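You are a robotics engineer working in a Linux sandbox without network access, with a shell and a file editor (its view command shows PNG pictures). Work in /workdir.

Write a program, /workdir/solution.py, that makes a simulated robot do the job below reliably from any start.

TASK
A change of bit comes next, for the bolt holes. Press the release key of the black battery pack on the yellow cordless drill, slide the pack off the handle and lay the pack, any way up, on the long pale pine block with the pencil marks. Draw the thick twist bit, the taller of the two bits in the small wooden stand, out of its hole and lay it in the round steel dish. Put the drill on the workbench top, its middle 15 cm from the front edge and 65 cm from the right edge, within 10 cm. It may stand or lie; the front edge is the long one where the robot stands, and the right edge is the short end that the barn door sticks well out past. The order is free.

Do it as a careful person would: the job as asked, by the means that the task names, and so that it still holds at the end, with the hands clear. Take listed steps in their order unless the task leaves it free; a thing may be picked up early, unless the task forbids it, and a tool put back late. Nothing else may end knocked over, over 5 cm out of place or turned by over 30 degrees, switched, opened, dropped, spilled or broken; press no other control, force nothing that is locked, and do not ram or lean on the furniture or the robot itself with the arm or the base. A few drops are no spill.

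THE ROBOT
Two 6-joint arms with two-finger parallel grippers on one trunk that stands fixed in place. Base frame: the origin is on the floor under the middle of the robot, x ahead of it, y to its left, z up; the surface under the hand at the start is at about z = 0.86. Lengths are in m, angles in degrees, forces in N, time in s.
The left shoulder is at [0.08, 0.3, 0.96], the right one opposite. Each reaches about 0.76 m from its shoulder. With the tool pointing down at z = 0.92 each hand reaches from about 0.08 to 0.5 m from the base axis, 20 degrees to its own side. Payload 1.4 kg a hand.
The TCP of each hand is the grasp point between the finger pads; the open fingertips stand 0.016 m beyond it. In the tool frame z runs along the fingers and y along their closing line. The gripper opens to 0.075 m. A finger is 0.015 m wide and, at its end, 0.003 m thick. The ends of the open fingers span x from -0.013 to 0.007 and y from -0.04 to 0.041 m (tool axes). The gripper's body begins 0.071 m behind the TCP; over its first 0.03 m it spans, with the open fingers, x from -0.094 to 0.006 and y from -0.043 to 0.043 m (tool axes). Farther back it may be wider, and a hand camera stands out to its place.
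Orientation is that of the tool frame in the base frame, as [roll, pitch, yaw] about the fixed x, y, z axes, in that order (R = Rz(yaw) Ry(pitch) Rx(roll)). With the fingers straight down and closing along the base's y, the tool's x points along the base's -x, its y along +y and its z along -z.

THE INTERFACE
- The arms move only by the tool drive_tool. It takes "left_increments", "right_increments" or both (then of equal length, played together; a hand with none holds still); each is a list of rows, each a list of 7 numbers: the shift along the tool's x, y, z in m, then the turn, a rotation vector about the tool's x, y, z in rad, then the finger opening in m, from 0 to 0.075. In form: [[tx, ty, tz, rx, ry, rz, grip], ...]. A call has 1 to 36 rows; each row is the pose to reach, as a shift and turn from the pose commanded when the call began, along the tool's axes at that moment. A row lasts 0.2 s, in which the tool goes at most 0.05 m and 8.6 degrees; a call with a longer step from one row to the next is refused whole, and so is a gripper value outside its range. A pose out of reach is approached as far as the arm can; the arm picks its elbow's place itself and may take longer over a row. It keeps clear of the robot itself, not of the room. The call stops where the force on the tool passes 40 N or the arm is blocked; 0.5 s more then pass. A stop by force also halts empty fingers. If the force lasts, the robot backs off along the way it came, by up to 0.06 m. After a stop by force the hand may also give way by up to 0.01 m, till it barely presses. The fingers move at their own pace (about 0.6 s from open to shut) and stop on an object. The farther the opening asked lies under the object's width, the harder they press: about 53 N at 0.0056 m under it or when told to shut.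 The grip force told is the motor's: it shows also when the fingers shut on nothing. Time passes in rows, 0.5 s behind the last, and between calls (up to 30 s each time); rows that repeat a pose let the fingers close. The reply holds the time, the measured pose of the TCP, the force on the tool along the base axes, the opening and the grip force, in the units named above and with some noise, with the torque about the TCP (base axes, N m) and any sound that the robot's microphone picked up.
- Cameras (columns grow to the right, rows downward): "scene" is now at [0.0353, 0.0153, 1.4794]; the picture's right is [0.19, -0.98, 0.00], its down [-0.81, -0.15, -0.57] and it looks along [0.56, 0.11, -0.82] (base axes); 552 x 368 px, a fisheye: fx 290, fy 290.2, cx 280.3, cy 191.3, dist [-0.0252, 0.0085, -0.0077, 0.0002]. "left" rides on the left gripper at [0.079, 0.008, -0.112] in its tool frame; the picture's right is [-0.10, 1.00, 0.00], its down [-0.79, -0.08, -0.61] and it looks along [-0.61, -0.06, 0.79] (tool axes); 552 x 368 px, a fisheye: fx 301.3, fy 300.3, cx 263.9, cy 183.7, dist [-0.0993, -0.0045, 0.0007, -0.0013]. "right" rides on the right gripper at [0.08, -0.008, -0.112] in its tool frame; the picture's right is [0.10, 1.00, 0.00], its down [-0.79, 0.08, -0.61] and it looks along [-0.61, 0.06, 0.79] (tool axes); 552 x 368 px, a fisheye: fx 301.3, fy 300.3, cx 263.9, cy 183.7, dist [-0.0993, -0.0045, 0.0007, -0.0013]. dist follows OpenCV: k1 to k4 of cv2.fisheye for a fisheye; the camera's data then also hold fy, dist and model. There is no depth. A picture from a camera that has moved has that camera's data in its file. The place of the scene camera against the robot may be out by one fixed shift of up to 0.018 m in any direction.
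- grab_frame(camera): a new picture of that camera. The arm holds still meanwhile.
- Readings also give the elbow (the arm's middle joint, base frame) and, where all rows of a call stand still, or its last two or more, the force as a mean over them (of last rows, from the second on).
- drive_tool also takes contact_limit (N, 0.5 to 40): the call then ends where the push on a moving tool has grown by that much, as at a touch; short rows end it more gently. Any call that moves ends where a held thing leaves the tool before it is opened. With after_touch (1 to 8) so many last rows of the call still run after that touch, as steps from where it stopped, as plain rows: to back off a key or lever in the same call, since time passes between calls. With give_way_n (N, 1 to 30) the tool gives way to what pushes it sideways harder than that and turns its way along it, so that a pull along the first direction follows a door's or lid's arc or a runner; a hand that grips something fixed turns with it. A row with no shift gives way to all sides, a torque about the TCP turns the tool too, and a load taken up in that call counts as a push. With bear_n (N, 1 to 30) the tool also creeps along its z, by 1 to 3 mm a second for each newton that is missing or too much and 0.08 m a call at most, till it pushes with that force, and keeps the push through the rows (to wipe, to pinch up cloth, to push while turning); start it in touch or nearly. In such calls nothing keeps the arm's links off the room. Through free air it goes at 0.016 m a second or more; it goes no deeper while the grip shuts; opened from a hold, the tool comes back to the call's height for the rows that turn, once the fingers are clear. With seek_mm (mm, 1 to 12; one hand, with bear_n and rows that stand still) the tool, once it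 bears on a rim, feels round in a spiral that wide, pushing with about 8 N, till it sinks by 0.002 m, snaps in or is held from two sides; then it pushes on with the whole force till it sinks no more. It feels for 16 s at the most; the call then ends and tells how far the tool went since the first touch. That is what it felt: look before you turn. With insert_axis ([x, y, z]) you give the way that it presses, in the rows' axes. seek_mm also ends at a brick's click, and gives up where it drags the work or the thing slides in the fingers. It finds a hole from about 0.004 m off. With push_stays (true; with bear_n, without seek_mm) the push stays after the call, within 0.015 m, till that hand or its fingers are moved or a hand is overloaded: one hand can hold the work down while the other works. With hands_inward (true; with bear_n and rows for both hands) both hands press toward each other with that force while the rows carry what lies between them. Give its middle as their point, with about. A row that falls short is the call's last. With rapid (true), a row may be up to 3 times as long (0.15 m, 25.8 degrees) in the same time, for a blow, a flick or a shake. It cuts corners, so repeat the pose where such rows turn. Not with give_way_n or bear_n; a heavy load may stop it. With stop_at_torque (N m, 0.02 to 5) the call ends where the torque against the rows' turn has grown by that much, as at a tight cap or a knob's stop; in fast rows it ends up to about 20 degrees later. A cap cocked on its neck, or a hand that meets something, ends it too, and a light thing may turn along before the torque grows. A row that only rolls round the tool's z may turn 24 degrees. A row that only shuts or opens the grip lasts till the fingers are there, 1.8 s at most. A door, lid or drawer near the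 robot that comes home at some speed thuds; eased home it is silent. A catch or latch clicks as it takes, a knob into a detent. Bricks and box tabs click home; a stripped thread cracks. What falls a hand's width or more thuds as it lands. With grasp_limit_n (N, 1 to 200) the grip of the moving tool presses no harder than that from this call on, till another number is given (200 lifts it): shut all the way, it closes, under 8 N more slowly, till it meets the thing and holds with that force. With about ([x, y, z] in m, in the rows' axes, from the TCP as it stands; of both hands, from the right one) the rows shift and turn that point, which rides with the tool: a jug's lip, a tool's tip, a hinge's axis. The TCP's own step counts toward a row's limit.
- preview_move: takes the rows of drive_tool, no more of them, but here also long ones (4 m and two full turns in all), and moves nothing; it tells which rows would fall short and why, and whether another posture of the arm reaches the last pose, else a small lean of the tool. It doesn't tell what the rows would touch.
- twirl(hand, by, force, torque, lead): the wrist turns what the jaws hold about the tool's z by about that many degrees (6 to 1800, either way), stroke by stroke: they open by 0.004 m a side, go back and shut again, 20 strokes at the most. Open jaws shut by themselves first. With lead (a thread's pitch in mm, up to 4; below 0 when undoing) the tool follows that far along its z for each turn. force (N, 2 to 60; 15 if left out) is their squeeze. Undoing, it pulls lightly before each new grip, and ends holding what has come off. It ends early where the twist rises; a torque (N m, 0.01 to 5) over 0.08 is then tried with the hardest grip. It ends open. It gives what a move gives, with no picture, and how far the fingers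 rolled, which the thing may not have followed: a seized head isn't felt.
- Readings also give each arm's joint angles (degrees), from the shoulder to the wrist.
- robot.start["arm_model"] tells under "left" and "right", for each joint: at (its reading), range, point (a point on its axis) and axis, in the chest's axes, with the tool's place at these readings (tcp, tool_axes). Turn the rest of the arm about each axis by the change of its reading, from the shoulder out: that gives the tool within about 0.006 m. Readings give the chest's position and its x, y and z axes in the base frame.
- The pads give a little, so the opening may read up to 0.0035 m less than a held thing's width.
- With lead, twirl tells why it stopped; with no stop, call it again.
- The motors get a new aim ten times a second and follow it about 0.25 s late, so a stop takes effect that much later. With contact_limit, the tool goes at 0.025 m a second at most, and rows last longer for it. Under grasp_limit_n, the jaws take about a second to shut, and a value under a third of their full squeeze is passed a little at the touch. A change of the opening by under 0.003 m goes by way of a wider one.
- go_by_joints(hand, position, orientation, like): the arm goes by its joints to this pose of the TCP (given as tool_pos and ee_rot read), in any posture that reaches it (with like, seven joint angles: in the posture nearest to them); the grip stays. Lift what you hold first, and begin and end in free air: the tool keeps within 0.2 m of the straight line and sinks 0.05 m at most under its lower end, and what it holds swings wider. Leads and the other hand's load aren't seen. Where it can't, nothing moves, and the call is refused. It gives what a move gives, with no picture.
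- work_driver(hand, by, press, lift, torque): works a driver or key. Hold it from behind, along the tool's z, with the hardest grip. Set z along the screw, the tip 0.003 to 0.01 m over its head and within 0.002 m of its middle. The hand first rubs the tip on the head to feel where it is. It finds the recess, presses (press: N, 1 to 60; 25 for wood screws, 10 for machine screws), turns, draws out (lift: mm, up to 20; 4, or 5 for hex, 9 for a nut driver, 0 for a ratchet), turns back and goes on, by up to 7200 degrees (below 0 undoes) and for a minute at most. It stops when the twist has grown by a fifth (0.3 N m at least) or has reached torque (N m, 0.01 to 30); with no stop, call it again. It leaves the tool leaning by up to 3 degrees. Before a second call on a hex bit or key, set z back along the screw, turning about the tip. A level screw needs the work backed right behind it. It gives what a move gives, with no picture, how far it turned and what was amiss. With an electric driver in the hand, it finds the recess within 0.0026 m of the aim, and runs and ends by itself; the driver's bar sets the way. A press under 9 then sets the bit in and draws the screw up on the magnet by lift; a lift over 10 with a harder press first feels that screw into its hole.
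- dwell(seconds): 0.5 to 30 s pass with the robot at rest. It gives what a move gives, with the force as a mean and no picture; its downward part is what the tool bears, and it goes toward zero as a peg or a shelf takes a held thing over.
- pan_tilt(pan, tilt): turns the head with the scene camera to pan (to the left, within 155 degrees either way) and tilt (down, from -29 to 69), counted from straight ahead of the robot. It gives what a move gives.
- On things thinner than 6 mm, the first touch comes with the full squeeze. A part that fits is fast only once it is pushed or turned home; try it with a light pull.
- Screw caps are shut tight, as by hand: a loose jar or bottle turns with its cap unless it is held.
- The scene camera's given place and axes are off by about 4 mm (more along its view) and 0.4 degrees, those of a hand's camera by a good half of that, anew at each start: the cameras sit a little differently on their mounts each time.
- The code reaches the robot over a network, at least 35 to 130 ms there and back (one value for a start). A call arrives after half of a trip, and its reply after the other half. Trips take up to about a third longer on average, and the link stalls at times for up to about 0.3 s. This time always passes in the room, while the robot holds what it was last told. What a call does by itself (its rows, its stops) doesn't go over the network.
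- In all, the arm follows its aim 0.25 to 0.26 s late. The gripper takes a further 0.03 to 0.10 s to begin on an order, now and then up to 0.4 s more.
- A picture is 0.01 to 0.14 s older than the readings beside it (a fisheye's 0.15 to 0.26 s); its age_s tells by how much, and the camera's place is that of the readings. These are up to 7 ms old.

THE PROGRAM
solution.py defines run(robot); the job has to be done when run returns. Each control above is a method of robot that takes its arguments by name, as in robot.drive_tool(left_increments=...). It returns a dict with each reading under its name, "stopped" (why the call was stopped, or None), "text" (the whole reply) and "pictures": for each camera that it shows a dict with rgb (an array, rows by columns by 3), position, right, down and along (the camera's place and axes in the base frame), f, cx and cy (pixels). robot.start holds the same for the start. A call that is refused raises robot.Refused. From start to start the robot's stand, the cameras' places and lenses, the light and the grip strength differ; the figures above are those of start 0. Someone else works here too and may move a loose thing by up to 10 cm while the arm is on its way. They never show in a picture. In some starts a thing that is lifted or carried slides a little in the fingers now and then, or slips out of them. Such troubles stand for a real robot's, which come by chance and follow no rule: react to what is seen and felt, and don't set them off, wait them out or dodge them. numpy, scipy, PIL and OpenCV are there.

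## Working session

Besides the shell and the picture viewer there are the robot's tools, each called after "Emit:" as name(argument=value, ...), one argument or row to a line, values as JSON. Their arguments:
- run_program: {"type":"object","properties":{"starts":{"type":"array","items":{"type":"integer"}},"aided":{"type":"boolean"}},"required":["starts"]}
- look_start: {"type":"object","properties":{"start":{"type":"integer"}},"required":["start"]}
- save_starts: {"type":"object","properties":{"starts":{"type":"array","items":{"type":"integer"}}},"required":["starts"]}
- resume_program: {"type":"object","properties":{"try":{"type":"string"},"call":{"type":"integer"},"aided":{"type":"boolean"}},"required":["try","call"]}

Start 0 reads:
t: 0.0
left_tool_pos: [0.3052, 0.2995, 0.8852]
left_ee_rot: [180.0, 0.1, 179.5]
left_ft_force: [-0.5, -1.2, 0.5]
left_torque: [0.03, -0.02, 0.0]
left_opening: 0.0749
left_gripper_force: 0.2
left_joint angles: [0.2, 7.8, 0.0, 118.3, 53.8, 90.0, -0.3]
left_elbow: [0.116, 0.3, 1.2219]
right_tool_pos: [0.3937, -0.3024, 0.885]
right_ee_rot: [-179.6, -0.7, -179.9]
right_ft_force: [-0.7, -0.3, 0.5]
right_torque: [-0.02, 0.01, 0.02]
right_opening: 0.0749
right_gripper_force: 0.0
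right_joint angles: [-0.2, 26.7, 0.0, 93.4, 60.5, 90.4, -0.3]
right_elbow: [0.1989, -0.3002, 1.1959]
chest position: [0.0002, -0.0, 0.9599]
chest axes: [[1.0, 0.0, 0.0], [0.0, 1.0, 0.0], [0.0, 0.0, 1.0]]
head pan, tilt: [10.7, 55.3]
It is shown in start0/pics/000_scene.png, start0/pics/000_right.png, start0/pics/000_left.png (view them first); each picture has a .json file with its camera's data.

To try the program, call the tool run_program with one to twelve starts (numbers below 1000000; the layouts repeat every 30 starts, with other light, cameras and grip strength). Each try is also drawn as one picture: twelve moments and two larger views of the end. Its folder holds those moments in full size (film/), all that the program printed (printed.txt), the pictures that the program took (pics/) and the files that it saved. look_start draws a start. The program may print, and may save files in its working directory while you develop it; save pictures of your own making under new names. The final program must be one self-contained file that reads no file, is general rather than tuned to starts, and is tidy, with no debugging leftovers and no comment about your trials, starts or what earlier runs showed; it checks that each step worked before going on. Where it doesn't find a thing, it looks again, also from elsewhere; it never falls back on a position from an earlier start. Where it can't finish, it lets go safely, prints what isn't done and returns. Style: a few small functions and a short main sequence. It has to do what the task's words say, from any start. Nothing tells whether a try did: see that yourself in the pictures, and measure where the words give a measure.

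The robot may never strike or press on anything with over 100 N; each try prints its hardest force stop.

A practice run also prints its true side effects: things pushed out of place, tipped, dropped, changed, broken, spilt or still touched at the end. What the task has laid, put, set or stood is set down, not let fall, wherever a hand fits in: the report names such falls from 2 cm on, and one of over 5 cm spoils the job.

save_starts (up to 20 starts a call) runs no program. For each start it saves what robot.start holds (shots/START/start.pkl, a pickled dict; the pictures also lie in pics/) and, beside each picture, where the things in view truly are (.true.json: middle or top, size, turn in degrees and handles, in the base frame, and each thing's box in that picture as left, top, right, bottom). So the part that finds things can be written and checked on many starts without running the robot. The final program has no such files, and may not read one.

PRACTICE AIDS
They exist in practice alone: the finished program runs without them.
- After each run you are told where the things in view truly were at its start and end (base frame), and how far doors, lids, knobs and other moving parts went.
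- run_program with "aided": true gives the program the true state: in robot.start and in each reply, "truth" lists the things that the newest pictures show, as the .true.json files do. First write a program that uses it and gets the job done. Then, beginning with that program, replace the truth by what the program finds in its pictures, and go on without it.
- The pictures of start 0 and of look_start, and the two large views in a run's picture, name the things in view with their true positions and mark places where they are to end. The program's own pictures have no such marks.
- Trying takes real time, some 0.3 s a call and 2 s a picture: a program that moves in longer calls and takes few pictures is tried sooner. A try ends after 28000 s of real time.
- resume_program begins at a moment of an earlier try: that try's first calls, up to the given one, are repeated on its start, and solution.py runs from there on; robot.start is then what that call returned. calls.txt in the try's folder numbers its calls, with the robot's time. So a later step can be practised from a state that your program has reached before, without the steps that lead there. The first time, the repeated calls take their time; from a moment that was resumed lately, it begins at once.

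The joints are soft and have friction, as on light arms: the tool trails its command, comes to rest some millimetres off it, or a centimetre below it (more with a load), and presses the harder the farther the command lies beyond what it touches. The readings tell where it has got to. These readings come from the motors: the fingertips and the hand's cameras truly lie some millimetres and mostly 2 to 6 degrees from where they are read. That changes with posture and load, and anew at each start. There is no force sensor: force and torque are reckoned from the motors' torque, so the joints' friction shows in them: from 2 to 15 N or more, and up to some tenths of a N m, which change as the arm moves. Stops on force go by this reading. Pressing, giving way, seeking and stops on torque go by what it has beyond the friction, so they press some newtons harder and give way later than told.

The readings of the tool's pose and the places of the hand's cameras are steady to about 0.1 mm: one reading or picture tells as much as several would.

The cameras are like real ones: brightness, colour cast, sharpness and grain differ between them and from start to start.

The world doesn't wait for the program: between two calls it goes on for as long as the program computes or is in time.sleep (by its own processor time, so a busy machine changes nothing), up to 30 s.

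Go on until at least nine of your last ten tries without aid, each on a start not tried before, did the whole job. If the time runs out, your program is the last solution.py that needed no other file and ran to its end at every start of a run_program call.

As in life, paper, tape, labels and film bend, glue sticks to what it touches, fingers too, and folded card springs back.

```bash
cd /workdir; ls -laR . | head -50; cat start0/pics/*.json; nproc; python3 -c "import cv2, scipy, numpy; print(cv2.__version__, scipy.__version__, numpy.__version__)"; pip list 2>/dev/null
```

```text
.:
total 16
drwxr-xr-x  4 agent agent 4096 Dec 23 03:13 .
drwxr-xr-x 22 root  root  4096 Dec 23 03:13 ..
drwxr-xr-x  2 agent agent 4096 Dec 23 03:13 pics
drwxr-xr-x  3 agent agent 4096 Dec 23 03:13 start0

./pics:
total 8
drwxr-xr-x 2 agent agent 4096 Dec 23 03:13 .
drwxr-xr-x 4 agent agent 4096 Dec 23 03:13 ..

./start0:
total 12
drwxr-xr-x 3 agent agent 4096 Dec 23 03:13 .
drwxr-xr-x 4 agent agent 4096 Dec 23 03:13 ..
drwxr-xr-x 2 agent agent 4096 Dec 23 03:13 pics

./start0/pics:
total 916
drwxr-xr-x 2 agent agent   4096 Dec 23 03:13 .
drwxr-xr-x 3 agent agent   4096 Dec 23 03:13 ..
-rw-r--r-- 1 agent agent    274 Jan  1  1970 000_left.json
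-rw-r--r-- 1 agent agent 303002 Jan  1  1970 000_left.png
-rw-r--r-- 1 agent agent    275 Jan  1  1970 000_right.json
-rw-r--r-- 1 agent agent 294966 Jan  1  1970 000_right.png
-rw-r--r-- 1 agent agent    275 Jan  1  1970 000_scene.json
-rw-r--r-- 1 agent agent 314754 Jan  1  1970 000_scene.png
{"position": [0.2263, 0.3082, 0.9974], "right": [0.108, 0.9942, 0.0001], "down": [0.7862, -0.0855, 0.612], "along": [0.6085, -0.066, -0.7908], "f": 301.3, "cx": 263.9, "cy": 183.7, "fy": 300.3, "dist": [-0.0993, -0.0045, 0.0007, -0.0013], "model": "fisheye", "age_s": 0.197}{"position": [0.3155, -0.31, 0.9982], "right": [-0.0976, 0.9952, -0.0048], "down": [0.7947, 0.0808, 0.6015], "along": [0.599, 0.0548, -0.7988], "f": 301.3, "cx": 263.9, "cy": 183.7, "fy": 300.3, "dist": [-0.0993, -0.0045, 0.0007, -0.0013], "model": "fisheye", "age_s": 0.202}{"position": [0.0353, 0.0153, 1.4794], "right": [0.1858, -0.9826, 0.0], "down": [-0.8082, -0.1528, -0.5687], "along": [0.5588, 0.1057, -0.8225], "f": 290.0, "cx": 280.3, "cy": 191.3, "fy": 290.2, "dist": [-0.0252, 0.0085, -0.0077, 0.0002], "model": "fisheye", "age_s": 0.175}2
4.12.0 1.16.1 2.3.5
```

View /workdir/start0/pics/000_scene.png

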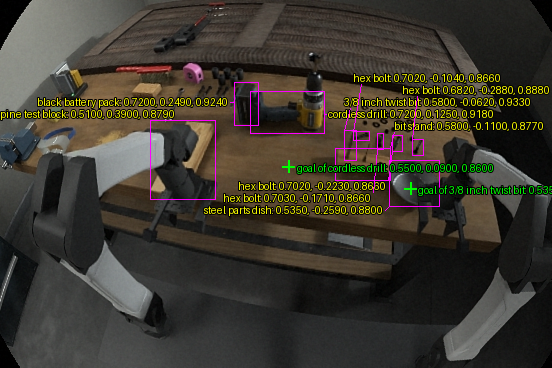

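View /workdir/start0/pics/000_right.png

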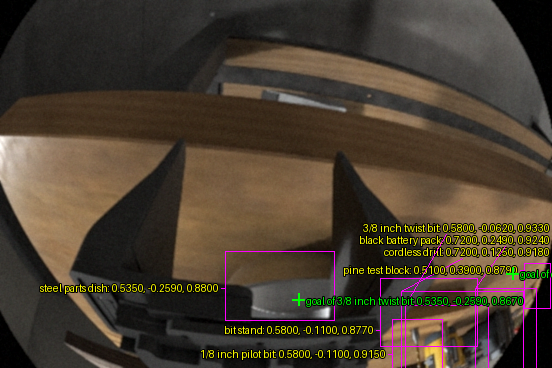

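View /workdir/start0/pics/000_left.png

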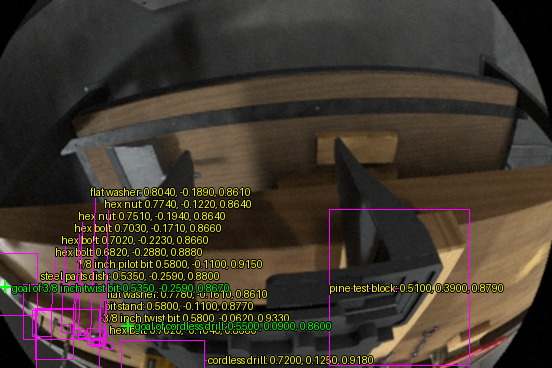

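Emit:
save_starts(
  starts=[0,1,2,3,4,5,6,7,8,9,10,11,12,13,14,15,16,17,18,19],
)

```text
shots/0: start.pkl, pics/000_scene.true.json, pics/000_right.true.json, pics/000_left.true.json
shots/1: start.pkl, pics/000_scene.true.json, pics/000_right.true.json, pics/000_left.true.json
shots/2: start.pkl, pics/000_scene.true.json, pics/000_right.true.json, pics/000_left.true.json
shots/3: start.pkl, pics/000_scene.true.json, pics/000_right.true.json, pics/000_left.true.json
shots/4: start.pkl, pics/000_scene.true.json, pics/000_right.true.json, pics/000_left.true.json
shots/5: start.pkl, pics/000_scene.true.json, pics/000_right.true.json, pics/000_left.true.json
shots/6: start.pkl, pics/000_scene.true.json, pics/000_right.true.json, pics/000_left.true.json
shots/7: start.pkl, pics/000_scene.true.json, pics/000_right.true.json, pics/000_left.true.json
shots/8: start.pkl, pics/000_scene.true.json, pics/000_right.true.json, pics/000_left.true.json
shots/9: start.pkl, pics/000_scene.true.json, pics/000_right.true.json, pics/000_left.true.json
shots/10: start.pkl, pics/000_scene.true.json, pics/000_right.true.json, pics/000_left.true.json
shots/11: start.pkl, pics/000_scene.true.json, pics/000_right.true.json, pics/000_left.true.json
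shots/12: start.pkl, pics/000_scene.true.json, pics/000_right.true.json, pics/000_left.true.json
shots/13: start.pkl, pics/000_scene.true.json, pics/000_right.true.json, pics/000_left.true.json
shots/14: start.pkl, pics/000_scene.true.json, pics/000_right.true.json, pics/000_left.true.json
shots/15: start.pkl, pics/000_scene.true.json, pics/000_right.true.json, pics/000_left.true.json
shots/16: start.pkl, pics/000_scene.true.json, pics/000_right.true.json, pics/000_left.true.json
shots/17: start.pkl, pics/000_scene.true.json, pics/000_right.true.json, pics/000_left.true.json
shots/18: start.pkl, pics/000_scene.true.json, pics/000_right.true.json, pics/000_left.true.json
shots/19: start.pkl, pics/000_scene.true.json, pics/000_right.true.json, pics/000_left.true.json
```

Emit:
look_start(
  start=1,
)

```text
t: 0.0
left_tool_pos: [0.3881, 0.2219, 0.8856]
left_ee_rot: [-179.6, 0.2, 179.9]
left_ft_force: [0.4, 0.2, -0.2]
left_torque: [0.02, -0.01, 0.0]
left_opening: 0.075
left_gripper_force: 0.1
left_joint angles: [11.7, 26.3, 0.0, 93.7, 59.7, 89.7, 11.6]
left_elbow: [0.1939, 0.2719, 1.1971]
right_tool_pos: [0.3066, -0.3022, 0.8845]
right_ee_rot: [-179.7, 0.3, 180.0]
right_ft_force: [0.6, -0.4, -0.4]
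right_torque: [0.0, -0.01, 0.05]
right_opening: 0.075
right_gripper_force: 0.1
right_joint angles: [-0.2, 7.9, 0.0, 118.4, 53.5, 90.3, -0.2]
right_elbow: [0.1159, -0.3001, 1.2221]
chest position: [-0.0, -0.0, 0.9599]
chest axes: [[1.0, 0.0, 0.0], [0.0, 1.0, 0.0], [0.0, 0.0, 1.0]]
head pan, tilt: [0.7, 40.2]
pictures: runs/002_start1/pics/000_scene.png, runs/002_start1/pics/000_right.png, runs/002_start1/pics/000_left.png
```

Emit:
save_starts(
  starts=[20,21,22,23,24,25,26,27,28,29],
)

```text
shots/20: start.pkl, pics/000_scene.true.json, pics/000_right.true.json, pics/000_left.true.json
shots/21: start.pkl, pics/000_scene.true.json, pics/000_right.true.json, pics/000_left.true.json
shots/22: start.pkl, pics/000_scene.true.json, pics/000_right.true.json, pics/000_left.true.json
shots/23: start.pkl, pics/000_scene.true.json, pics/000_right.true.json, pics/000_left.true.json
shots/24: start.pkl, pics/000_scene.true.json, pics/000_right.true.json, pics/000_left.true.json
shots/25: start.pkl, pics/000_scene.true.json, pics/000_right.true.json, pics/000_left.true.json
shots/26: start.pkl, pics/000_scene.true.json, pics/000_right.true.json, pics/000_left.true.json
shots/27: start.pkl, pics/000_scene.true.json, pics/000_right.true.json, pics/000_left.true.json
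shots/28: start.pkl, pics/000_scene.true.json, pics/000_right.true.json, pics/000_left.true.json
shots/29: start.pkl, pics/000_scene.true.json, pics/000_right.true.json, pics/000_left.true.json
```

```bash
cd /workdir; cat shots/0/pics/000_scene.true.json; echo; python3 -c "
import pickle
d=pickle.load(open('shots/0/start.pkl','rb'))
for k,v in d.items():
    if k=='pictures':
        for c,p in v.items(): print(c,{a:(b.shape if a=='rgb' else b) for a,b in p.items()})
    else: print(k,repr(v))
"
```

```text
{"time_s": 0.0, "things": [{"name": "cordless drill", "centre": [0.72, 0.125, 0.918], "size": [0.068, 0.21, 0.117], "yaw": -180.0, "tilt": 1, "foot_top_z": [0.857, 0.978], "handles": [[0.72, 0.159, 0.894]], "box": [250, 91, 324, 133]}, {"name": "black battery pack", "centre": [0.72, 0.249, 0.924], "size": [0.074, 0.052, 0.113], "yaw": -180.0, "tilt": 1, "foot_top_z": [0.867, 0.981], "box": [234, 82, 258, 125]}, {"name": "pine test block", "centre": [0.51, 0.39, 0.879], "size": [0.089, 0.27, 0.038], "yaw": -90.0, "tilt": 0, "foot_top_z": [0.86, 0.898], "box": [150, 120, 215, 199]}, {"name": "3/8 inch twist bit", "centre": [0.58, -0.062, 0.933], "size": [0.01, 0.01, 0.13], "yaw": 180.0, "tilt": 0, "foot_top_z": [0.868, 0.998], "box": [344, 130, 356, 160]}, {"name": "steel parts dish", "centre": [0.535, -0.259, 0.88], "size": [0.152, 0.148, 0.04], "yaw": 180.0, "tilt": 0, "foot_top_z": [0.86, 0.9], "box": [389, 160, 439, 206]}, {"name": "workbench top", "top": [0.695, 0.39, 0.86], "size": [0.58, 1.88], "yaw": -180.0}, {"name": "bit stand", "centre": [0.58, -0.11, 0.877], "size": [0.15, 0.06, 0.034], "yaw": -90.0, "tilt": 0, "foot_top_z": [0.86, 0.894], "box": [335, 148, 390, 180]}, {"name": "1/8 inch pilot bit", "centre": [0.58, -0.11, 0.915], "size": [0.01, 0.01, 0.095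], "yaw": 180.0, "tilt": 0, "foot_top_z": [0.868, 0.963]}, {"name": "hex bolt", "centre": [0.682, -0.288, 0.888], "size": [0.017, 0.014, 0.057], "yaw": -163.0, "tilt": 0, "foot_top_z": [0.86, 0.917], "box": [412, 139, 423, 155]}, {"name": "hex bolt", "centre": [0.702, -0.223, 0.866], "size": [0.017, 0.014, 0.057], "yaw": -109.0, "tilt": 93, "foot_top_z": [0.854, 0.878], "box": [392, 135, 402, 151]}, {"name": "hex bolt", "centre": [0.703, -0.171, 0.866], "size": [0.017, 0.014, 0.057], "yaw": 83.0, "tilt": 93, "foot_top_z": [0.854, 0.878], "box": [377, 133, 383, 149]}, {"name": "hex bolt", "centre": [0.702, -0.104, 0.866], "size": [0.017, 0.014, 0.057], "yaw": -143.0, "tilt": 93, "foot_top_z": [0.854, 0.878], "box": [353, 131, 369, 140]}, {"name": "hex nut", "centre": [0.751, -0.194, 0.864], "size": [0.017, 0.014, 0.008], "yaw": -134.0, "tilt": 0, "foot_top_z": [0.86, 0.868]}, {"name": "flat washer", "centre": [0.778, -0.161, 0.861], "size": [0.028, 0.028, 0.002], "yaw": -125.0, "tilt": 0, "foot_top_z": [0.86, 0.862]}, {"name": "hex nut", "centre": [0.774, -0.122, 0.864], "size": [0.017, 0.014, 0.008], "yaw": -111.0, "tilt": 0, "foot_top_z": [0.86, 0.868]}, {"name": "flat washer", "centre": [0.804, -0.189, 0.861], "size": [0.028, 0.028, 0.002], "yaw": -136.0, "tilt": 0, "foot_top_z": [0.86, 0.862]}]}
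stopped None
text 't: 0.0\nleft_tool_pos: [0.3052, 0.2995, 0.8852]\nleft_ee_rot: [180.0, 0.1, 179.5]\nleft_ft_force: [-0.5, -1.2, 0.5]\nleft_torque: [0.03, -0.02, 0.0]\nleft_opening: 0.0749\nleft_gripper_force: 0.2\nleft_joint angles: [0.2, 7.8, 0.0, 118.3, 53.8, 90.0, -0.3]\nleft_elbow: [0.116, 0.3, 1.2219]\nright_tool_pos: [0.3937, -0.3024, 0.885]\nright_ee_rot: [-179.6, -0.7, -179.9]\nright_ft_force: [-0.7, -0.3, 0.5]\nright_torque: [-0.02, 0.01, 0.02]\nright_opening: 0.0749\nright_gripper_force: 0.0\nright_joint angles: [-0.2, 26.7, 0.0, 93.4, 60.5, 90.4, -0.3]\nright_elbow: [0.1989, -0.3002, 1.1959]\nchest position: [0.0002, -0.0, 0.9599]\nchest axes: [[1.0, 0.0, 0.0], [0.0, 1.0, 0.0], [0.0, 0.0, 1.0]]\nhead pan, tilt: [10.7, 55.3]'
t 0.0
left_tool_pos [0.3052, 0.2995, 0.8852]
left_ee_rot [180.0, 0.1, 179.5]
left_ft_force [-0.5, -1.2, 0.5]
left_torque [0.03, -0.02, 0.0]
left_opening 0.0749
left_gripper_force 0.2
left_joint angles [0.2, 7.8, 0.0, 118.3, 53.8, 90.0, -0.3]
left_elbow [0.116, 0.3, 1.2219]
right_tool_pos [0.3937, -0.3024, 0.885]
right_ee_rot [-179.6, -0.7, -179.9]
right_ft_force [-0.7, -0.3, 0.5]
right_torque [-0.02, 0.01, 0.02]
right_opening 0.0749
right_gripper_force 0.0
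right_joint angles [-0.2, 26.7, 0.0, 93.4, 60.5, 90.4, -0.3]
right_elbow [0.1989, -0.3002, 1.1959]
chest position [0.0002, -0.0, 0.9599]
chest axes [[1.0, 0.0, 0.0], [0.0, 1.0, 0.0], [0.0, 0.0, 1.0]]
head pan, tilt [10.7, 55.3]
scene {'position': array([0.0353, 0.0153, 1.4794]), 'right': array([ 0.1858, -0.9826,  0.    ]), 'down': array([-0.8082, -0.1528, -0.5687]), 'along': array([ 0.5588,  0.1057, -0.8225]), 'f': 290.0, 'cx': 280.3, 'cy': 191.3, 'fy': 290.2, 'dist': array([-0.0252,  0.0085, -0.0077,  0.0002]), 'model': 'fisheye', 'age_s': 0.175, 'rgb': (368, 552, 3)}
right {'position': array([ 0.3155, -0.31  ,  0.9982]), 'right': array([-0.0976,  0.9952, -0.0048]), 'down': array([0.7947, 0.0808, 0.6015]), 'along': array([ 0.599 ,  0.0548, -0.7988]), 'f': 301.3, 'cx': 263.9, 'cy': 183.7, 'fy': 300.3, 'dist': array([-0.0993, -0.0045,  0.0007, -0.0013]), 'model': 'fisheye', 'age_s': 0.202, 'rgb': (368, 552, 3)}
left {'position': array([0.2263, 0.3082, 0.9974]), 'right': array([1.080e-01, 9.942e-01, 1.000e-04]), 'down': array([ 0.7862, -0.0855,  0.612 ]), 'along': array([ 0.6085, -0.066 , -0.7908]), 'f': 301.3, 'cx': 263.9, 'cy': 183.7, 'fy': 300.3, 'dist': array([-0.0993, -0.0045,  0.0007, -0.0013]), 'model': 'fisheye', 'age_s': 0.197, 'rgb': (368, 552, 3)}
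arm_model {'left': {'at': [0.21, 7.82, 0.0, 118.3, 53.82, 90.0, -0.34], 'range': [[-148.0, 173.0], [-88.0, 118.0], [0.0, 0.0], [2.0, 175.0], [-88.0, 88.0], [2.0, 178.0], [-118.0, 118.0]], 'point': [[0.06, 0.3, -0.0409], [0.08, 0.2999, 0.0], [0.08, 0.2999, 0.0], [0.1159, 0.2998, 0.2615], [0.3492, 0.2989, 0.1656], [0.3888, 0.2988, 0.0916], [0.3493, 0.2989, 0.0563]], 'axis': [[0.0, 0.0, -1.0], [0.0036, 1.0, 0.0], [0.0, 0.0, 0.0], [0.0036, 1.0, 0.0], [0.0036, 1.0, 0.0], [1.0, -0.0036, 0.0009], [-0.0009, 0.0001, 1.0]], 'slides': [False, False, False, False, False, False, False], 'tcp': [0.3054, 0.2994, -0.0748], 'tool_axes': [[-1.0, 0.0096, -0.0009], [0.0096, 1.0, -0.0001], [0.0009, -0.0001, -1.0]]}, 'right': {'at': [-0.21, 26.7, 0.0, 93.43, 60.54, 90.35, -0.26], 'range': [[-148.0, 173.0], [-88.0, 118.0], [0.0, 0.0], [2.0, 175.0], [-88.0, 88.0], [2.0, 178.0], [-118.0, 118.0]], 'point': [[0.06, -0.3, -0.0409], [0.08, -0.3, 0.0], [0.08, -0.3, 0.0], [0.1986, -0.3005, 0.2359], [0.4406, -0.3014, 0.1648], [0.4793, -0.3015, 0.0903], [0.4394, -0.3016, 0.0555]], 'axis': [[0.0, 0.0, 1.0], [0.0036, 1.0, 0.0], [0.0, 0.0, 0.0], [0.0036, 1.0, 0.0], [0.0036, 1.0, 0.0], [-0.9999, 0.0036, 0.0117], [-0.0117, -0.0061, -0.9999]], 'slides': [False, False, False, False, False, False, False], 'tcp': [0.3938, -0.3024, -0.075], 'tool_axes': [[-0.9999, -0.001, 0.0117], [-0.0011, 1.0, -0.0061], [-0.0117, -0.0061, -0.9999]]}}
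```

View /workdir/runs/002_start1/pics/000_scene.png

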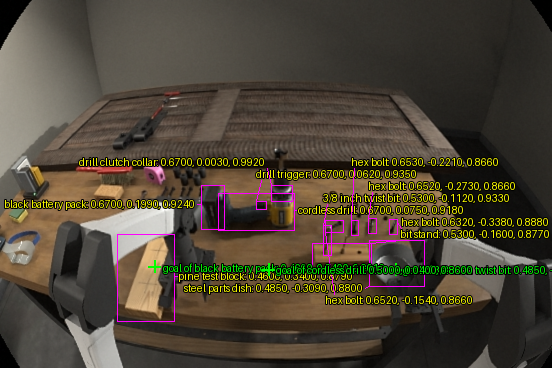

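```bash
cd /workdir; python3 -c "
import json,pickle
names=set()
for s in range(30):
    T={}
    for c in ['scene','left','right']:
        for t in json.load(open(f'shots/{s}/pics/000_{c}.true.json'))['things']:
            T.setdefault(t['name'],t); names.add(t['name'])
    d=pickle.load(open(f'shots/{s}/start.pkl','rb'))
    o=f'{s:2d} '
    for n in ['cordless drill','black battery pack','pine test block','3/8 inch twist bit','bit stand','steel parts dish','workbench top']:
        t=T.get(n)
        if t is None: o+='-- | '; continue
        c=t.get('centre',t.get('top'))
        o+=f'{c[0]:.3f},{c[1]:.3f},{t[\"yaw\"]:.0f} | '
    print(o, d['head pan, tilt'], T['workbench top']['top'][2])
print(names)
"
cat shots/1/pics/000_scene.true.json
python3 -c "
import pickle,numpy as np,cv2
ims=[pickle.load(open(f'/workdir/shots/{s}/start.pkl','rb'))['pictures']['scene']['rgb'] for s in range(30)]
for k in range(3):
    sub=ims[k*12:k*12+12]
    while len(sub)<12: sub.append(sub[0]*0)
    g=np.vstack([np.hstack(sub[i*3:i*3+3]) for i in range(4)])
    cv2.imwrite(f'/workdir/pics/grid{k}.png',g[...,::-1])
"
```

```text
 0 0.720,0.125,-180 | 0.720,0.249,-180 | 0.510,0.390,-90 | 0.580,-0.062,180 | 0.580,-0.110,-90 | 0.535,-0.259,180 | 0.695,0.390,-180 |  [10.7, 55.3] 0.86
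 1 0.670,0.075,-180 | 0.670,0.199,-180 | 0.460,0.340,-90 | 0.530,-0.112,180 | 0.530,-0.160,-90 | 0.485,-0.309,180 | 0.645,0.340,-180 |  [0.7, 40.2] 0.86
 2 0.720,0.075,-180 | 0.720,0.199,-180 | 0.510,0.340,-90 | 0.580,-0.112,180 | 0.580,-0.160,-90 | 0.535,-0.309,180 | 0.695,0.340,-180 |  [17.8, 62.9] 0.86
 3 0.720,0.125,-180 | 0.720,0.249,-180 | 0.510,0.390,-90 | 0.580,-0.062,180 | 0.580,-0.110,-90 | 0.535,-0.259,180 | 0.695,0.390,-180 |  [-8.4, 29.8] 0.86
 4 0.670,0.075,-180 | 0.670,0.199,-180 | 0.460,0.340,-90 | 0.530,-0.112,180 | 0.530,-0.160,-90 | 0.485,-0.309,180 | 0.645,0.340,-180 |  [-19.4, 55.8] 0.86
 5 0.620,-0.025,-180 | 0.620,0.099,-180 | 0.410,0.240,-90 | 0.480,-0.212,180 | 0.480,-0.260,-90 | 0.435,-0.409,180 | 0.595,0.240,-180 |  [4.7, 45.2] 0.86
 6 0.720,0.125,-180 | 0.720,0.249,-180 | 0.510,0.390,-90 | 0.580,-0.062,180 | 0.580,-0.110,-90 | 0.535,-0.259,180 | 0.695,0.390,-180 |  [1.3, 28.4] 0.86
 7 0.670,0.075,-180 | 0.670,0.199,-180 | 0.460,0.340,-90 | 0.530,-0.112,180 | 0.530,-0.160,-90 | 0.485,-0.309,180 | 0.645,0.340,-180 |  [2.2, 57.7] 0.86
 8 0.620,-0.025,-180 | 0.620,0.099,-180 | 0.410,0.240,-90 | 0.480,-0.212,180 | 0.480,-0.260,-90 | 0.435,-0.409,180 | 0.595,0.240,-180 |  [-3.8, 57.4] 0.86
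 9 0.720,0.125,-180 | 0.720,0.249,-180 | 0.510,0.390,-90 | 0.580,-0.062,180 | 0.580,-0.110,-90 | 0.535,-0.259,180 | 0.695,0.390,-180 |  [-18.6, 42.5] 0.86
10 0.670,0.075,-180 | 0.670,0.199,-180 | 0.460,0.340,-90 | 0.530,-0.112,180 | 0.530,-0.160,-90 | 0.485,-0.309,180 | 0.645,0.340,-180 |  [16.7, 53.0] 0.86
11 0.720,0.075,-180 | 0.720,0.199,-180 | 0.510,0.340,-90 | 0.580,-0.112,180 | 0.580,-0.160,-90 | 0.535,-0.309,180 | 0.695,0.340,-180 |  [0.4, 66.7] 0.86
12 0.720,0.125,-180 | 0.720,0.249,-180 | 0.510,0.390,-90 | 0.580,-0.062,180 | 0.580,-0.110,-90 | 0.535,-0.259,180 | 0.695,0.390,-180 |  [-4.4, 68.8] 0.86
13 0.670,0.075,-180 | 0.670,0.199,-180 | 0.460,0.340,-90 | 0.530,-0.112,180 | 0.530,-0.160,-90 | 0.485,-0.309,180 | 0.645,0.340,-180 |  [7.0, 44.5] 0.86
14 0.720,0.075,-180 | 0.720,0.199,-180 | 0.510,0.340,-90 | 0.580,-0.112,180 | 0.580,-0.160,-90 | 0.535,-0.309,180 | 0.695,0.340,-180 |  [-1.5, 58.9] 0.86
15 0.720,0.125,-180 | 0.720,0.249,-180 | 0.510,0.390,-90 | 0.580,-0.062,180 | 0.580,-0.110,-90 | 0.535,-0.259,180 | 0.695,0.390,-180 |  [12.5, 67.3] 0.86
16 0.670,0.075,-180 | 0.670,0.199,-180 | 0.460,0.340,-90 | 0.530,-0.112,180 | 0.530,-0.160,-90 | 0.485,-0.309,180 | 0.645,0.340,-180 |  [-13.4, 68.8] 0.86
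17 0.720,0.075,-180 | 0.720,0.199,-180 | 0.510,0.340,-90 | 0.580,-0.112,180 | 0.580,-0.160,-90 | 0.535,-0.309,180 | 0.695,0.340,-180 |  [-4.6, 28.7] 0.86
18 0.720,0.125,-180 | 0.720,0.249,-180 | 0.510,0.390,-90 | 0.580,-0.062,180 | 0.580,-0.110,-90 | 0.535,-0.259,180 | 0.695,0.390,-180 |  [-5.4, 37.9] 0.86
19 0.670,0.075,-180 | 0.670,0.199,-180 | 0.460,0.340,-90 | 0.530,-0.112,180 | 0.530,-0.160,-90 | 0.485,-0.309,180 | 0.645,0.340,-180 |  [-11.9, 35.2] 0.86
20 0.720,0.075,-180 | 0.720,0.199,-180 | 0.510,0.340,-90 | 0.580,-0.112,180 | 0.580,-0.160,-90 | 0.535,-0.309,180 | 0.695,0.340,-180 |  [17.1, 48.8] 0.86
21 0.720,0.075,-180 | 0.720,0.199,-180 | 0.510,0.340,-90 | 0.580,-0.112,180 | 0.580,-0.160,-90 | 0.535,-0.309,180 | 0.695,0.340,-180 |  [9.7, 67.5] 0.86
22 0.720,0.075,-180 | 0.720,0.199,-180 | 0.510,0.340,-90 | 0.580,-0.112,180 | 0.580,-0.160,-90 | 0.535,-0.309,180 | 0.695,0.340,-180 |  [19.4, 43.9] 0.86
23 0.620,-0.025,-180 | 0.620,0.099,-180 | 0.410,0.240,-90 | 0.480,-0.212,180 | 0.480,-0.260,-90 | 0.435,-0.409,180 | 0.595,0.240,-180 |  [-28.0, 56.4] 0.86
24 0.620,-0.025,-180 | 0.620,0.099,-180 | 0.410,0.240,-90 | 0.480,-0.212,180 | 0.480,-0.260,-90 | 0.435,-0.409,180 | 0.595,0.240,-180 |  [-24.0, 54.3] 0.86
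25 0.720,0.075,-180 | 0.720,0.199,-180 | 0.510,0.340,-90 | 0.580,-0.112,180 | 0.580,-0.160,-90 | 0.535,-0.309,180 | 0.695,0.340,-180 |  [18.3, 40.4] 0.86
26 0.720,0.075,-180 | 0.720,0.199,-180 | 0.510,0.340,-90 | 0.580,-0.112,180 | 0.580,-0.160,-90 | 0.535,-0.309,180 | 0.695,0.340,-180 |  [17.2, 33.9] 0.86
27 0.720,0.075,-180 | 0.720,0.199,-180 | 0.510,0.340,-90 | 0.580,-0.112,180 | 0.580,-0.160,-90 | 0.535,-0.309,180 | 0.695,0.340,-180 |  [6.4, 48.8] 0.86
28 0.620,-0.025,-180 | 0.620,0.099,-180 | 0.410,0.240,-90 | 0.480,-0.212,180 | 0.480,-0.260,-90 | 0.435,-0.409,180 | 0.595,0.240,-180 |  [-7.1, 34.8] 0.86
29 0.620,-0.025,-180 | 0.620,0.099,-180 | 0.410,0.240,-90 | 0.480,-0.212,180 | 0.480,-0.260,-90 | 0.435,-0.409,180 | 0.595,0.240,-180 |  [-20.4, 45.0] 0.86
{'drill trigger', '3/8 inch twist bit', 'pine test block', '1/8 inch pilot bit', 'black battery pack', 'drill direction switch', 'lag screw', 'drill gear slider', '9/16 inch spanner', 'steel parts dish', 'bit stand', 'drill clutch collar', 'workbench top', 'hex nut', 'flat washer', 'hex bolt', 'black battery pack release key', 'cordless drill'}
{"time_s": 0.0, "things": [{"name": "cordless drill", "centre": [0.67, 0.075, 0.918], "size": [0.068, 0.21, 0.117], "yaw": -180.0, "tilt": 1, "foot_top_z": [0.857, 0.978], "handles": [[0.67, 0.109, 0.894]], "box": [218, 193, 294, 230]}, {"name": "black battery pack", "centre": [0.67, 0.199, 0.924], "size": [0.074, 0.052, 0.113], "yaw": -180.0, "tilt": 1, "foot_top_z": [0.867, 0.981], "box": [201, 185, 224, 229]}, {"name": "pine test block", "centre": [0.46, 0.34, 0.879], "size": [0.089, 0.27, 0.038], "yaw": -90.0, "tilt": 0, "foot_top_z": [0.86, 0.898], "box": [117, 234, 174, 321]}, {"name": "3/8 inch twist bit", "centre": [0.53, -0.112, 0.933], "size": [0.01, 0.01, 0.13],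 "yaw": 180.0, "tilt": 0, "foot_top_z": [0.868, 0.998], "box": [323, 225, 331, 255]}, {"name": "steel parts dish", "centre": [0.485, -0.309, 0.88], "size": [0.152, 0.148, 0.04], "yaw": 180.0, "tilt": 0, "foot_top_z": [0.86, 0.9], "box": [369, 240, 424, 286]}, {"name": "workbench top", "top": [0.645, 0.34, 0.86], "size": [0.58, 1.88], "yaw": -180.0}, {"name": "bit stand", "centre": [0.53, -0.16, 0.877], "size": [0.15, 0.06, 0.034], "yaw": -90.0, "tilt": 0, "foot_top_z": [0.86, 0.894], "box": [312, 243, 371, 270]}, {"name": "1/8 inch pilot bit", "centre": [0.53, -0.16, 0.915], "size": [0.01, 0.01, 0.095], "yaw": 180.0, "tilt": 0, "foot_top_z": [0.868, 0.963]}, {"name": "black battery pack release key", "centre": [0.67, 0.177, 0.97], "handles": [[0.67, 0.172, 0.971]], "moves": "turns", "axis": [-1.0, 0.0, 0.0], "pivot": [0.67, 0.179, 0.943], "now": -0.0, "shut_open": [0.0, 9.0]}, {"name": "hex bolt", "centre": [0.632, -0.338, 0.888], "size": [0.017, 0.014, 0.057], "yaw": -163.0, "tilt": 0, "foot_top_z": [0.86, 0.917], "box": [389, 219, 397, 234]}, {"name": "drill trigger", "centre": [0.67, 0.062, 0.935], "handles": [[0.67, 0.061, 0.943]], "moves": "slides", "axis": [0.0, -0.02, -1.0], "now": -0.0, "shut_open": [0.0, 0.009], "box": [256, 201, 266, 209]}, {"name": "drill direction switch", "centre": [0.665, 0.039, 0.923], "handles": [[0.692, 0.039, 0.923], [0.639, 0.039, 0.923]], "moves": "slides", "axis": [-1.0, 0.0, 0.0], "now": 0.005, "shut_open": [-0.005, 0.005]}, {"name": "hex bolt", "centre": [0.652, -0.273, 0.866], "size": [0.017, 0.014, 0.057], "yaw": -109.0, "tilt": 93, "foot_top_z": [0.854, 0.878], "box": [368, 218, 376, 233]}, {"name": "hex bolt", "centre": [0.653, -0.221, 0.866], "size": [0.017, 0.014, 0.057], "yaw": 83.0, "tilt": 93, "foot_top_z": [0.854, 0.878],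 "box": [351, 220, 358, 235]}, {"name": "drill clutch collar", "centre": [0.67, 0.003, 0.992], "handles": [[0.67, 0.003, 0.994]], "moves": "turns", "axis": [0.0, 0.02, 1.0], "pivot": [0.67, 0.003, 0.992], "now": 0.0, "shut_open": [0.0, 240.0], "box": [271, 185, 292, 201]}, {"name": "hex bolt", "centre": [0.652, -0.154, 0.866], "size": [0.017, 0.014, 0.057], "yaw": -143.0, "tilt": 93, "foot_top_z": [0.854, 0.878], "box": [325, 220, 343, 232]}]}
```

View /workdir/pics/grid0.png

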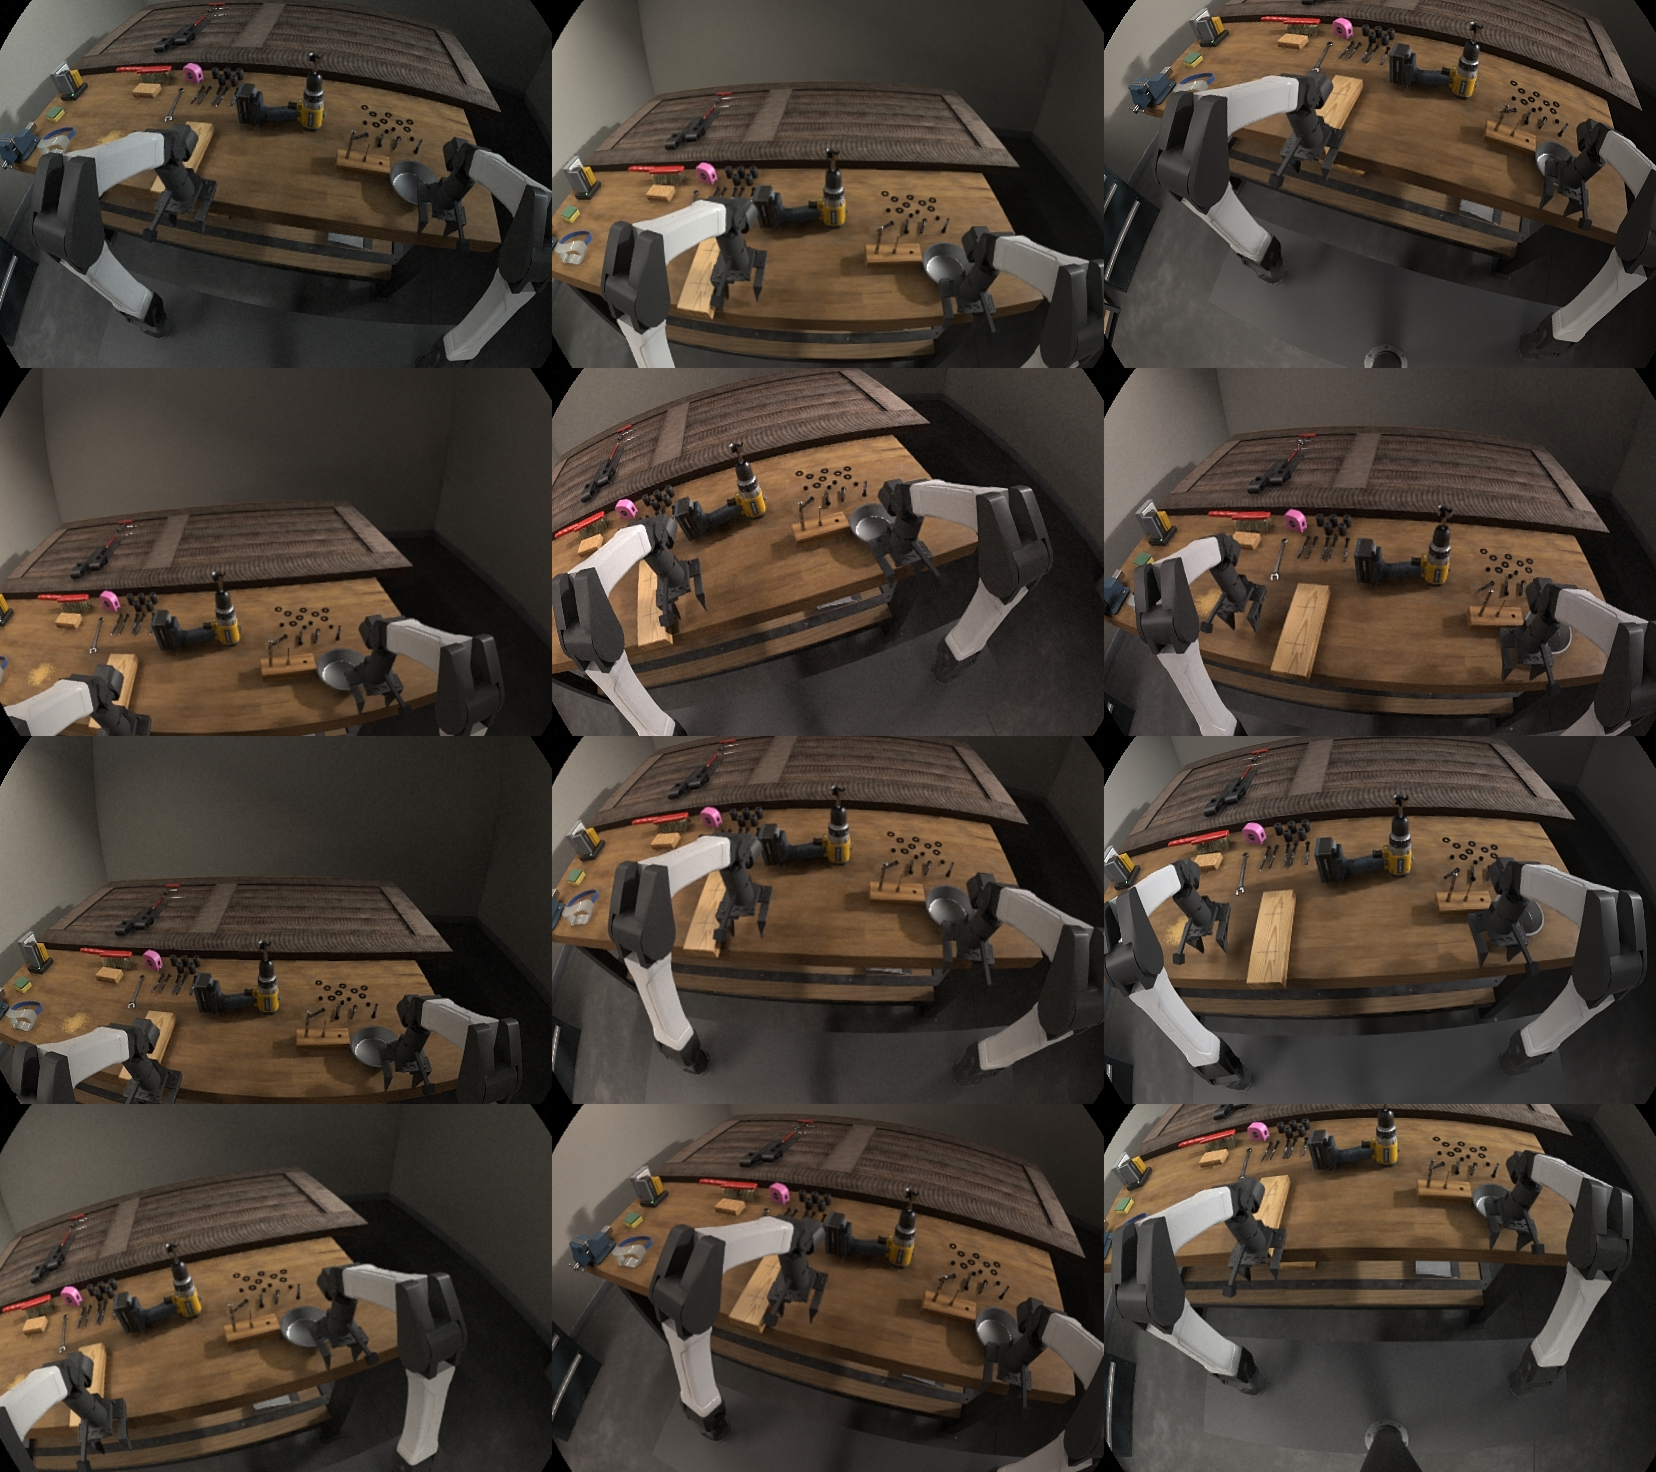

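```bash
cd /workdir; python3 -c "
import pickle,numpy as np,cv2
im=pickle.load(open(f'/workdir/shots/8/start.pkl','rb'))['pictures']['scene']['rgb']
c=im[40:200,190:430]
c=(255*(c/255.)**0.6).astype(np.uint8)
cv2.imwrite('pics/z.png',cv2.resize(c,None,fx=6,fy=6,interpolation=cv2.INTER_CUBIC)[...,::-1])
import json
for s in range(30):
    d=pickle.load(open(f'shots/{s}/start.pkl','rb'))
    print(s,d['left_tool_pos'],d['right_tool_pos'],d['pictures']['scene']['f'],d['pictures']['left']['f'],d['pictures']['scene']['position'], d['pictures']['scene']['rgb'].shape)
T={}
for s in range(30):
    for c in ['scene','left','right']:
        for t in json.load(open(f'shots/{s}/pics/000_{c}.true.json'))['things']:
            if t['name'] not in T: T[t['name']]=1; print(s,t)
"
```

```text
0 [0.3052, 0.2995, 0.8852] [0.3937, -0.3024, 0.885] 290.0 301.3 [0.0353 0.0153 1.4794] (368, 552, 3)
1 [0.3881, 0.2219, 0.8856] [0.3066, -0.3022, 0.8845] 290.0 301.3 [5.3500e-02 1.1000e-03 1.5036e+00] (368, 552, 3)
2 [0.3043, 0.3005, 0.8899] [0.397, -0.3031, 0.8849] 290.0 301.3 [0.0226 0.0221 1.4692] (368, 552, 3)
3 [0.3053, 0.2981, 0.8879] [0.3974, -0.3006, 0.8856] 290.0 301.3 [ 0.0601 -0.0157  1.5225] (368, 552, 3)
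4 [0.3895, 0.2219, 0.8855] [0.3064, -0.3021, 0.8845] 290.0 301.3 [ 0.0314 -0.0274  1.4787] (368, 552, 3)
5 [0.3814, 0.4076, 0.8863] [0.3073, -0.3001, 0.8845] 290.0 301.3 [0.0484 0.0077 1.4951] (368, 552, 3)
6 [0.3058, 0.3, 0.8851] [0.3979, -0.2999, 0.885] 290.0 301.3 [0.0619 0.0026 1.5251] (368, 552, 3)
7 [0.3883, 0.2203, 0.8861] [0.3035, -0.2998, 0.8846] 290.0 301.3 [0.0334 0.003  1.476 ] (368, 552, 3)
8 [0.3747, 0.4078, 0.8889] [0.3069, -0.302, 0.8844] 290.0 301.3 [ 0.0337 -0.0053  1.4764] (368, 552, 3)
9 [0.3073, 0.2996, 0.886] [0.398, -0.3, 0.8855] 290.0 301.3 [ 0.0463 -0.031   1.4996] (368, 552, 3)
10 [0.3855, 0.2217, 0.89] [0.3067, -0.3024, 0.8844] 290.0 301.3 [0.0361 0.0246 1.4828] (368, 552, 3)
11 [0.3058, 0.2999, 0.8855] [0.398, -0.3019, 0.8849] 290.0 301.3 [2.0200e-02 4.0000e-04 1.4646e+00] (368, 552, 3)
12 [0.3071, 0.3002, 0.8856] [0.3957, -0.3027, 0.8848] 290.0 301.3 [ 0.0167 -0.0049  1.4622] (368, 552, 3)
13 [0.3893, 0.2218, 0.8867] [0.3085, -0.3011, 0.8847] 290.0 301.3 [0.0488 0.0117 1.4963] (368, 552, 3)
14 [0.3058, 0.2999, 0.8856] [0.3976, -0.3005, 0.8855] 290.0 301.3 [ 0.0318 -0.002   1.4744] (368, 552, 3)
15 [0.303, 0.3009, 0.892] [0.3975, -0.3013, 0.885] 290.0 301.3 [0.0176 0.0141 1.4638] (368, 552, 3)
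16 [0.3885, 0.2241, 0.8857] [0.3064, -0.301, 0.8846] 290.0 301.3 [ 0.0152 -0.0145  1.4623] (368, 552, 3)
17 [0.3083, 0.3004, 0.886] [0.3985, -0.3011, 0.8854] 290.0 301.3 [ 0.0615 -0.0085  1.5245] (368, 552, 3)
18 [0.3067, 0.3004, 0.8864] [0.3978, -0.2995, 0.8855] 290.0 301.3 [ 0.0551 -0.0096  1.5076] (368, 552, 3)
19 [0.3873, 0.2205, 0.8844] [0.3054, -0.3025, 0.8845] 290.0 301.3 [ 0.0555 -0.0214  1.5125] (368, 552, 3)
20 [0.3065, 0.3015, 0.8852] [0.3944, -0.2978, 0.8849] 290.0 301.3 [0.0407 0.0267 1.4893] (368, 552, 3)
21 [0.3052, 0.2998, 0.8851] [0.3981, -0.2975, 0.8851] 290.0 301.3 [0.0179 0.0109 1.4637] (368, 552, 3)
22 [0.3078, 0.3001, 0.886] [0.3965, -0.3008, 0.8853] 290.0 301.3 [0.0447 0.0319 1.4974] (368, 552, 3)
23 [0.3779, 0.409, 0.8855] [0.3033, -0.3003, 0.8843] 290.0 301.3 [ 0.0257 -0.0381  1.4778] (368, 552, 3)
24 [0.3785, 0.4069, 0.889] [0.3054, -0.3004, 0.884] 290.0 301.3 [ 0.0307 -0.0342  1.4808] (368, 552, 3)
25 [0.3059, 0.3012, 0.885] [0.3943, -0.2972, 0.885] 290.0 301.3 [0.0484 0.0312 1.5033] (368, 552, 3)
26 [0.3068, 0.3025, 0.8855] [0.3961, -0.3028, 0.8848] 290.0 301.3 [0.054  0.031  1.5147] (368, 552, 3)
27 [0.3071, 0.2998, 0.8847] [0.3973, -0.303, 0.8849] 290.0 301.3 [0.0442 0.0102 1.4893] (368, 552, 3)
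28 [0.3783, 0.4088, 0.8857] [0.3058, -0.2999, 0.8843] 290.0 301.3 [ 0.0573 -0.0128  1.5133] (368, 552, 3)
29 [0.3775, 0.4092, 0.8853] [0.307, -0.2978, 0.8844] 290.0 301.3 [ 0.043  -0.033   1.4955] (368, 552, 3)
0 {'name': 'cordless drill', 'centre': [0.72, 0.125, 0.918], 'size': [0.068, 0.21, 0.117], 'yaw': -180.0, 'tilt': 1, 'foot_top_z': [0.857, 0.978], 'handles': [[0.72, 0.159, 0.894]], 'box': [250, 91, 324, 133]}
0 {'name': 'black battery pack', 'centre': [0.72, 0.249, 0.924], 'size': [0.074, 0.052, 0.113], 'yaw': -180.0, 'tilt': 1, 'foot_top_z': [0.867, 0.981], 'box': [234, 82, 258, 125]}
0 {'name': 'pine test block', 'centre': [0.51, 0.39, 0.879], 'size': [0.089, 0.27, 0.038], 'yaw': -90.0, 'tilt': 0, 'foot_top_z': [0.86, 0.898], 'box': [150, 120, 215, 199]}
0 {'name': '3/8 inch twist bit', 'centre': [0.58, -0.062, 0.933], 'size': [0.01, 0.01, 0.13], 'yaw': 180.0, 'tilt': 0, 'foot_top_z': [0.868, 0.998], 'box': [344, 130, 356, 160]}
0 {'name': 'steel parts dish', 'centre': [0.535, -0.259, 0.88], 'size': [0.152, 0.148, 0.04], 'yaw': 180.0, 'tilt': 0, 'foot_top_z': [0.86, 0.9], 'box': [389, 160, 439, 206]}
0 {'name': 'workbench top', 'top': [0.695, 0.39, 0.86], 'size': [0.58, 1.88], 'yaw': -180.0}
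0 {'name': 'bit stand', 'centre': [0.58, -0.11, 0.877], 'size': [0.15, 0.06, 0.034], 'yaw': -90.0, 'tilt': 0, 'foot_top_z': [0.86, 0.894], 'box': [335, 148, 390, 180]}
0 {'name': '1/8 inch pilot bit', 'centre': [0.58, -0.11, 0.915], 'size': [0.01, 0.01, 0.095], 'yaw': 180.0, 'tilt': 0, 'foot_top_z': [0.868, 0.963]}
0 {'name': 'hex bolt', 'centre': [0.682, -0.288, 0.888], 'size': [0.017, 0.014, 0.057], 'yaw': -163.0, 'tilt': 0, 'foot_top_z': [0.86, 0.917], 'box': [412, 139, 423, 155]}
0 {'name': 'hex nut', 'centre': [0.751, -0.194, 0.864], 'size': [0.017, 0.014, 0.008], 'yaw': -134.0, 'tilt': 0, 'foot_top_z': [0.86, 0.868]}
0 {'name': 'flat washer', 'centre': [0.778, -0.161, 0.861], 'size': [0.028, 0.028, 0.002], 'yaw': -125.0, 'tilt': 0, 'foot_top_z': [0.86, 0.862]}
1 {'name': 'black battery pack release key', 'centre': [0.67, 0.177, 0.97], 'handles': [[0.67, 0.172, 0.971]], 'moves': 'turns', 'axis': [-1.0, 0.0, 0.0], 'pivot': [0.67, 0.179, 0.943], 'now': -0.0, 'shut_open': [0.0, 9.0]}
1 {'name': 'drill trigger', 'centre': [0.67, 0.062, 0.935], 'handles': [[0.67, 0.061, 0.943]], 'moves': 'slides', 'axis': [0.0, -0.02, -1.0], 'now': -0.0, 'shut_open': [0.0, 0.009], 'box': [256, 201, 266, 209]}
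1 {'name': 'drill direction switch', 'centre': [0.665, 0.039, 0.923], 'handles': [[0.692, 0.039, 0.923], [0.639, 0.039, 0.923]], 'moves': 'slides', 'axis': [-1.0, 0.0, 0.0], 'now': 0.005, 'shut_open': [-0.005, 0.005]}
1 {'name': 'drill clutch collar', 'centre': [0.67, 0.003, 0.992], 'handles': [[0.67, 0.003, 0.994]], 'moves': 'turns', 'axis': [0.0, 0.02, 1.0], 'pivot': [0.67, 0.003, 0.992], 'now': 0.0, 'shut_open': [0.0, 240.0], 'box': [271, 185, 292, 201]}
5 {'name': '9/16 inch spanner', 'centre': [0.665, 0.395, 0.864], 'size': [0.187, 0.033, 0.01], 'yaw': -172.0, 'tilt': 1, 'foot_top_z': [0.858, 0.87], 'handles': [[0.664, 0.395, 0.864]], 'box': [166, 171, 184, 213]}
5 {'name': 'lag screw', 'centre': [0.718, 0.327, 0.866], 'size': [0.017, 0.014, 0.108], 'yaw': -93.0, 'tilt': 91, 'foot_top_z': [0.854, 0.878], 'box': [193, 168, 208, 191]}
5 {'name': 'drill gear slider', 'centre': [0.62, -0.133, 0.916], 'handles': [[0.62, -0.137, 0.916]], 'moves': 'slides', 'axis': [0.0, 0.02, 1.0], 'now': -0.0, 'shut_open': [0.0, 0.012]}
```

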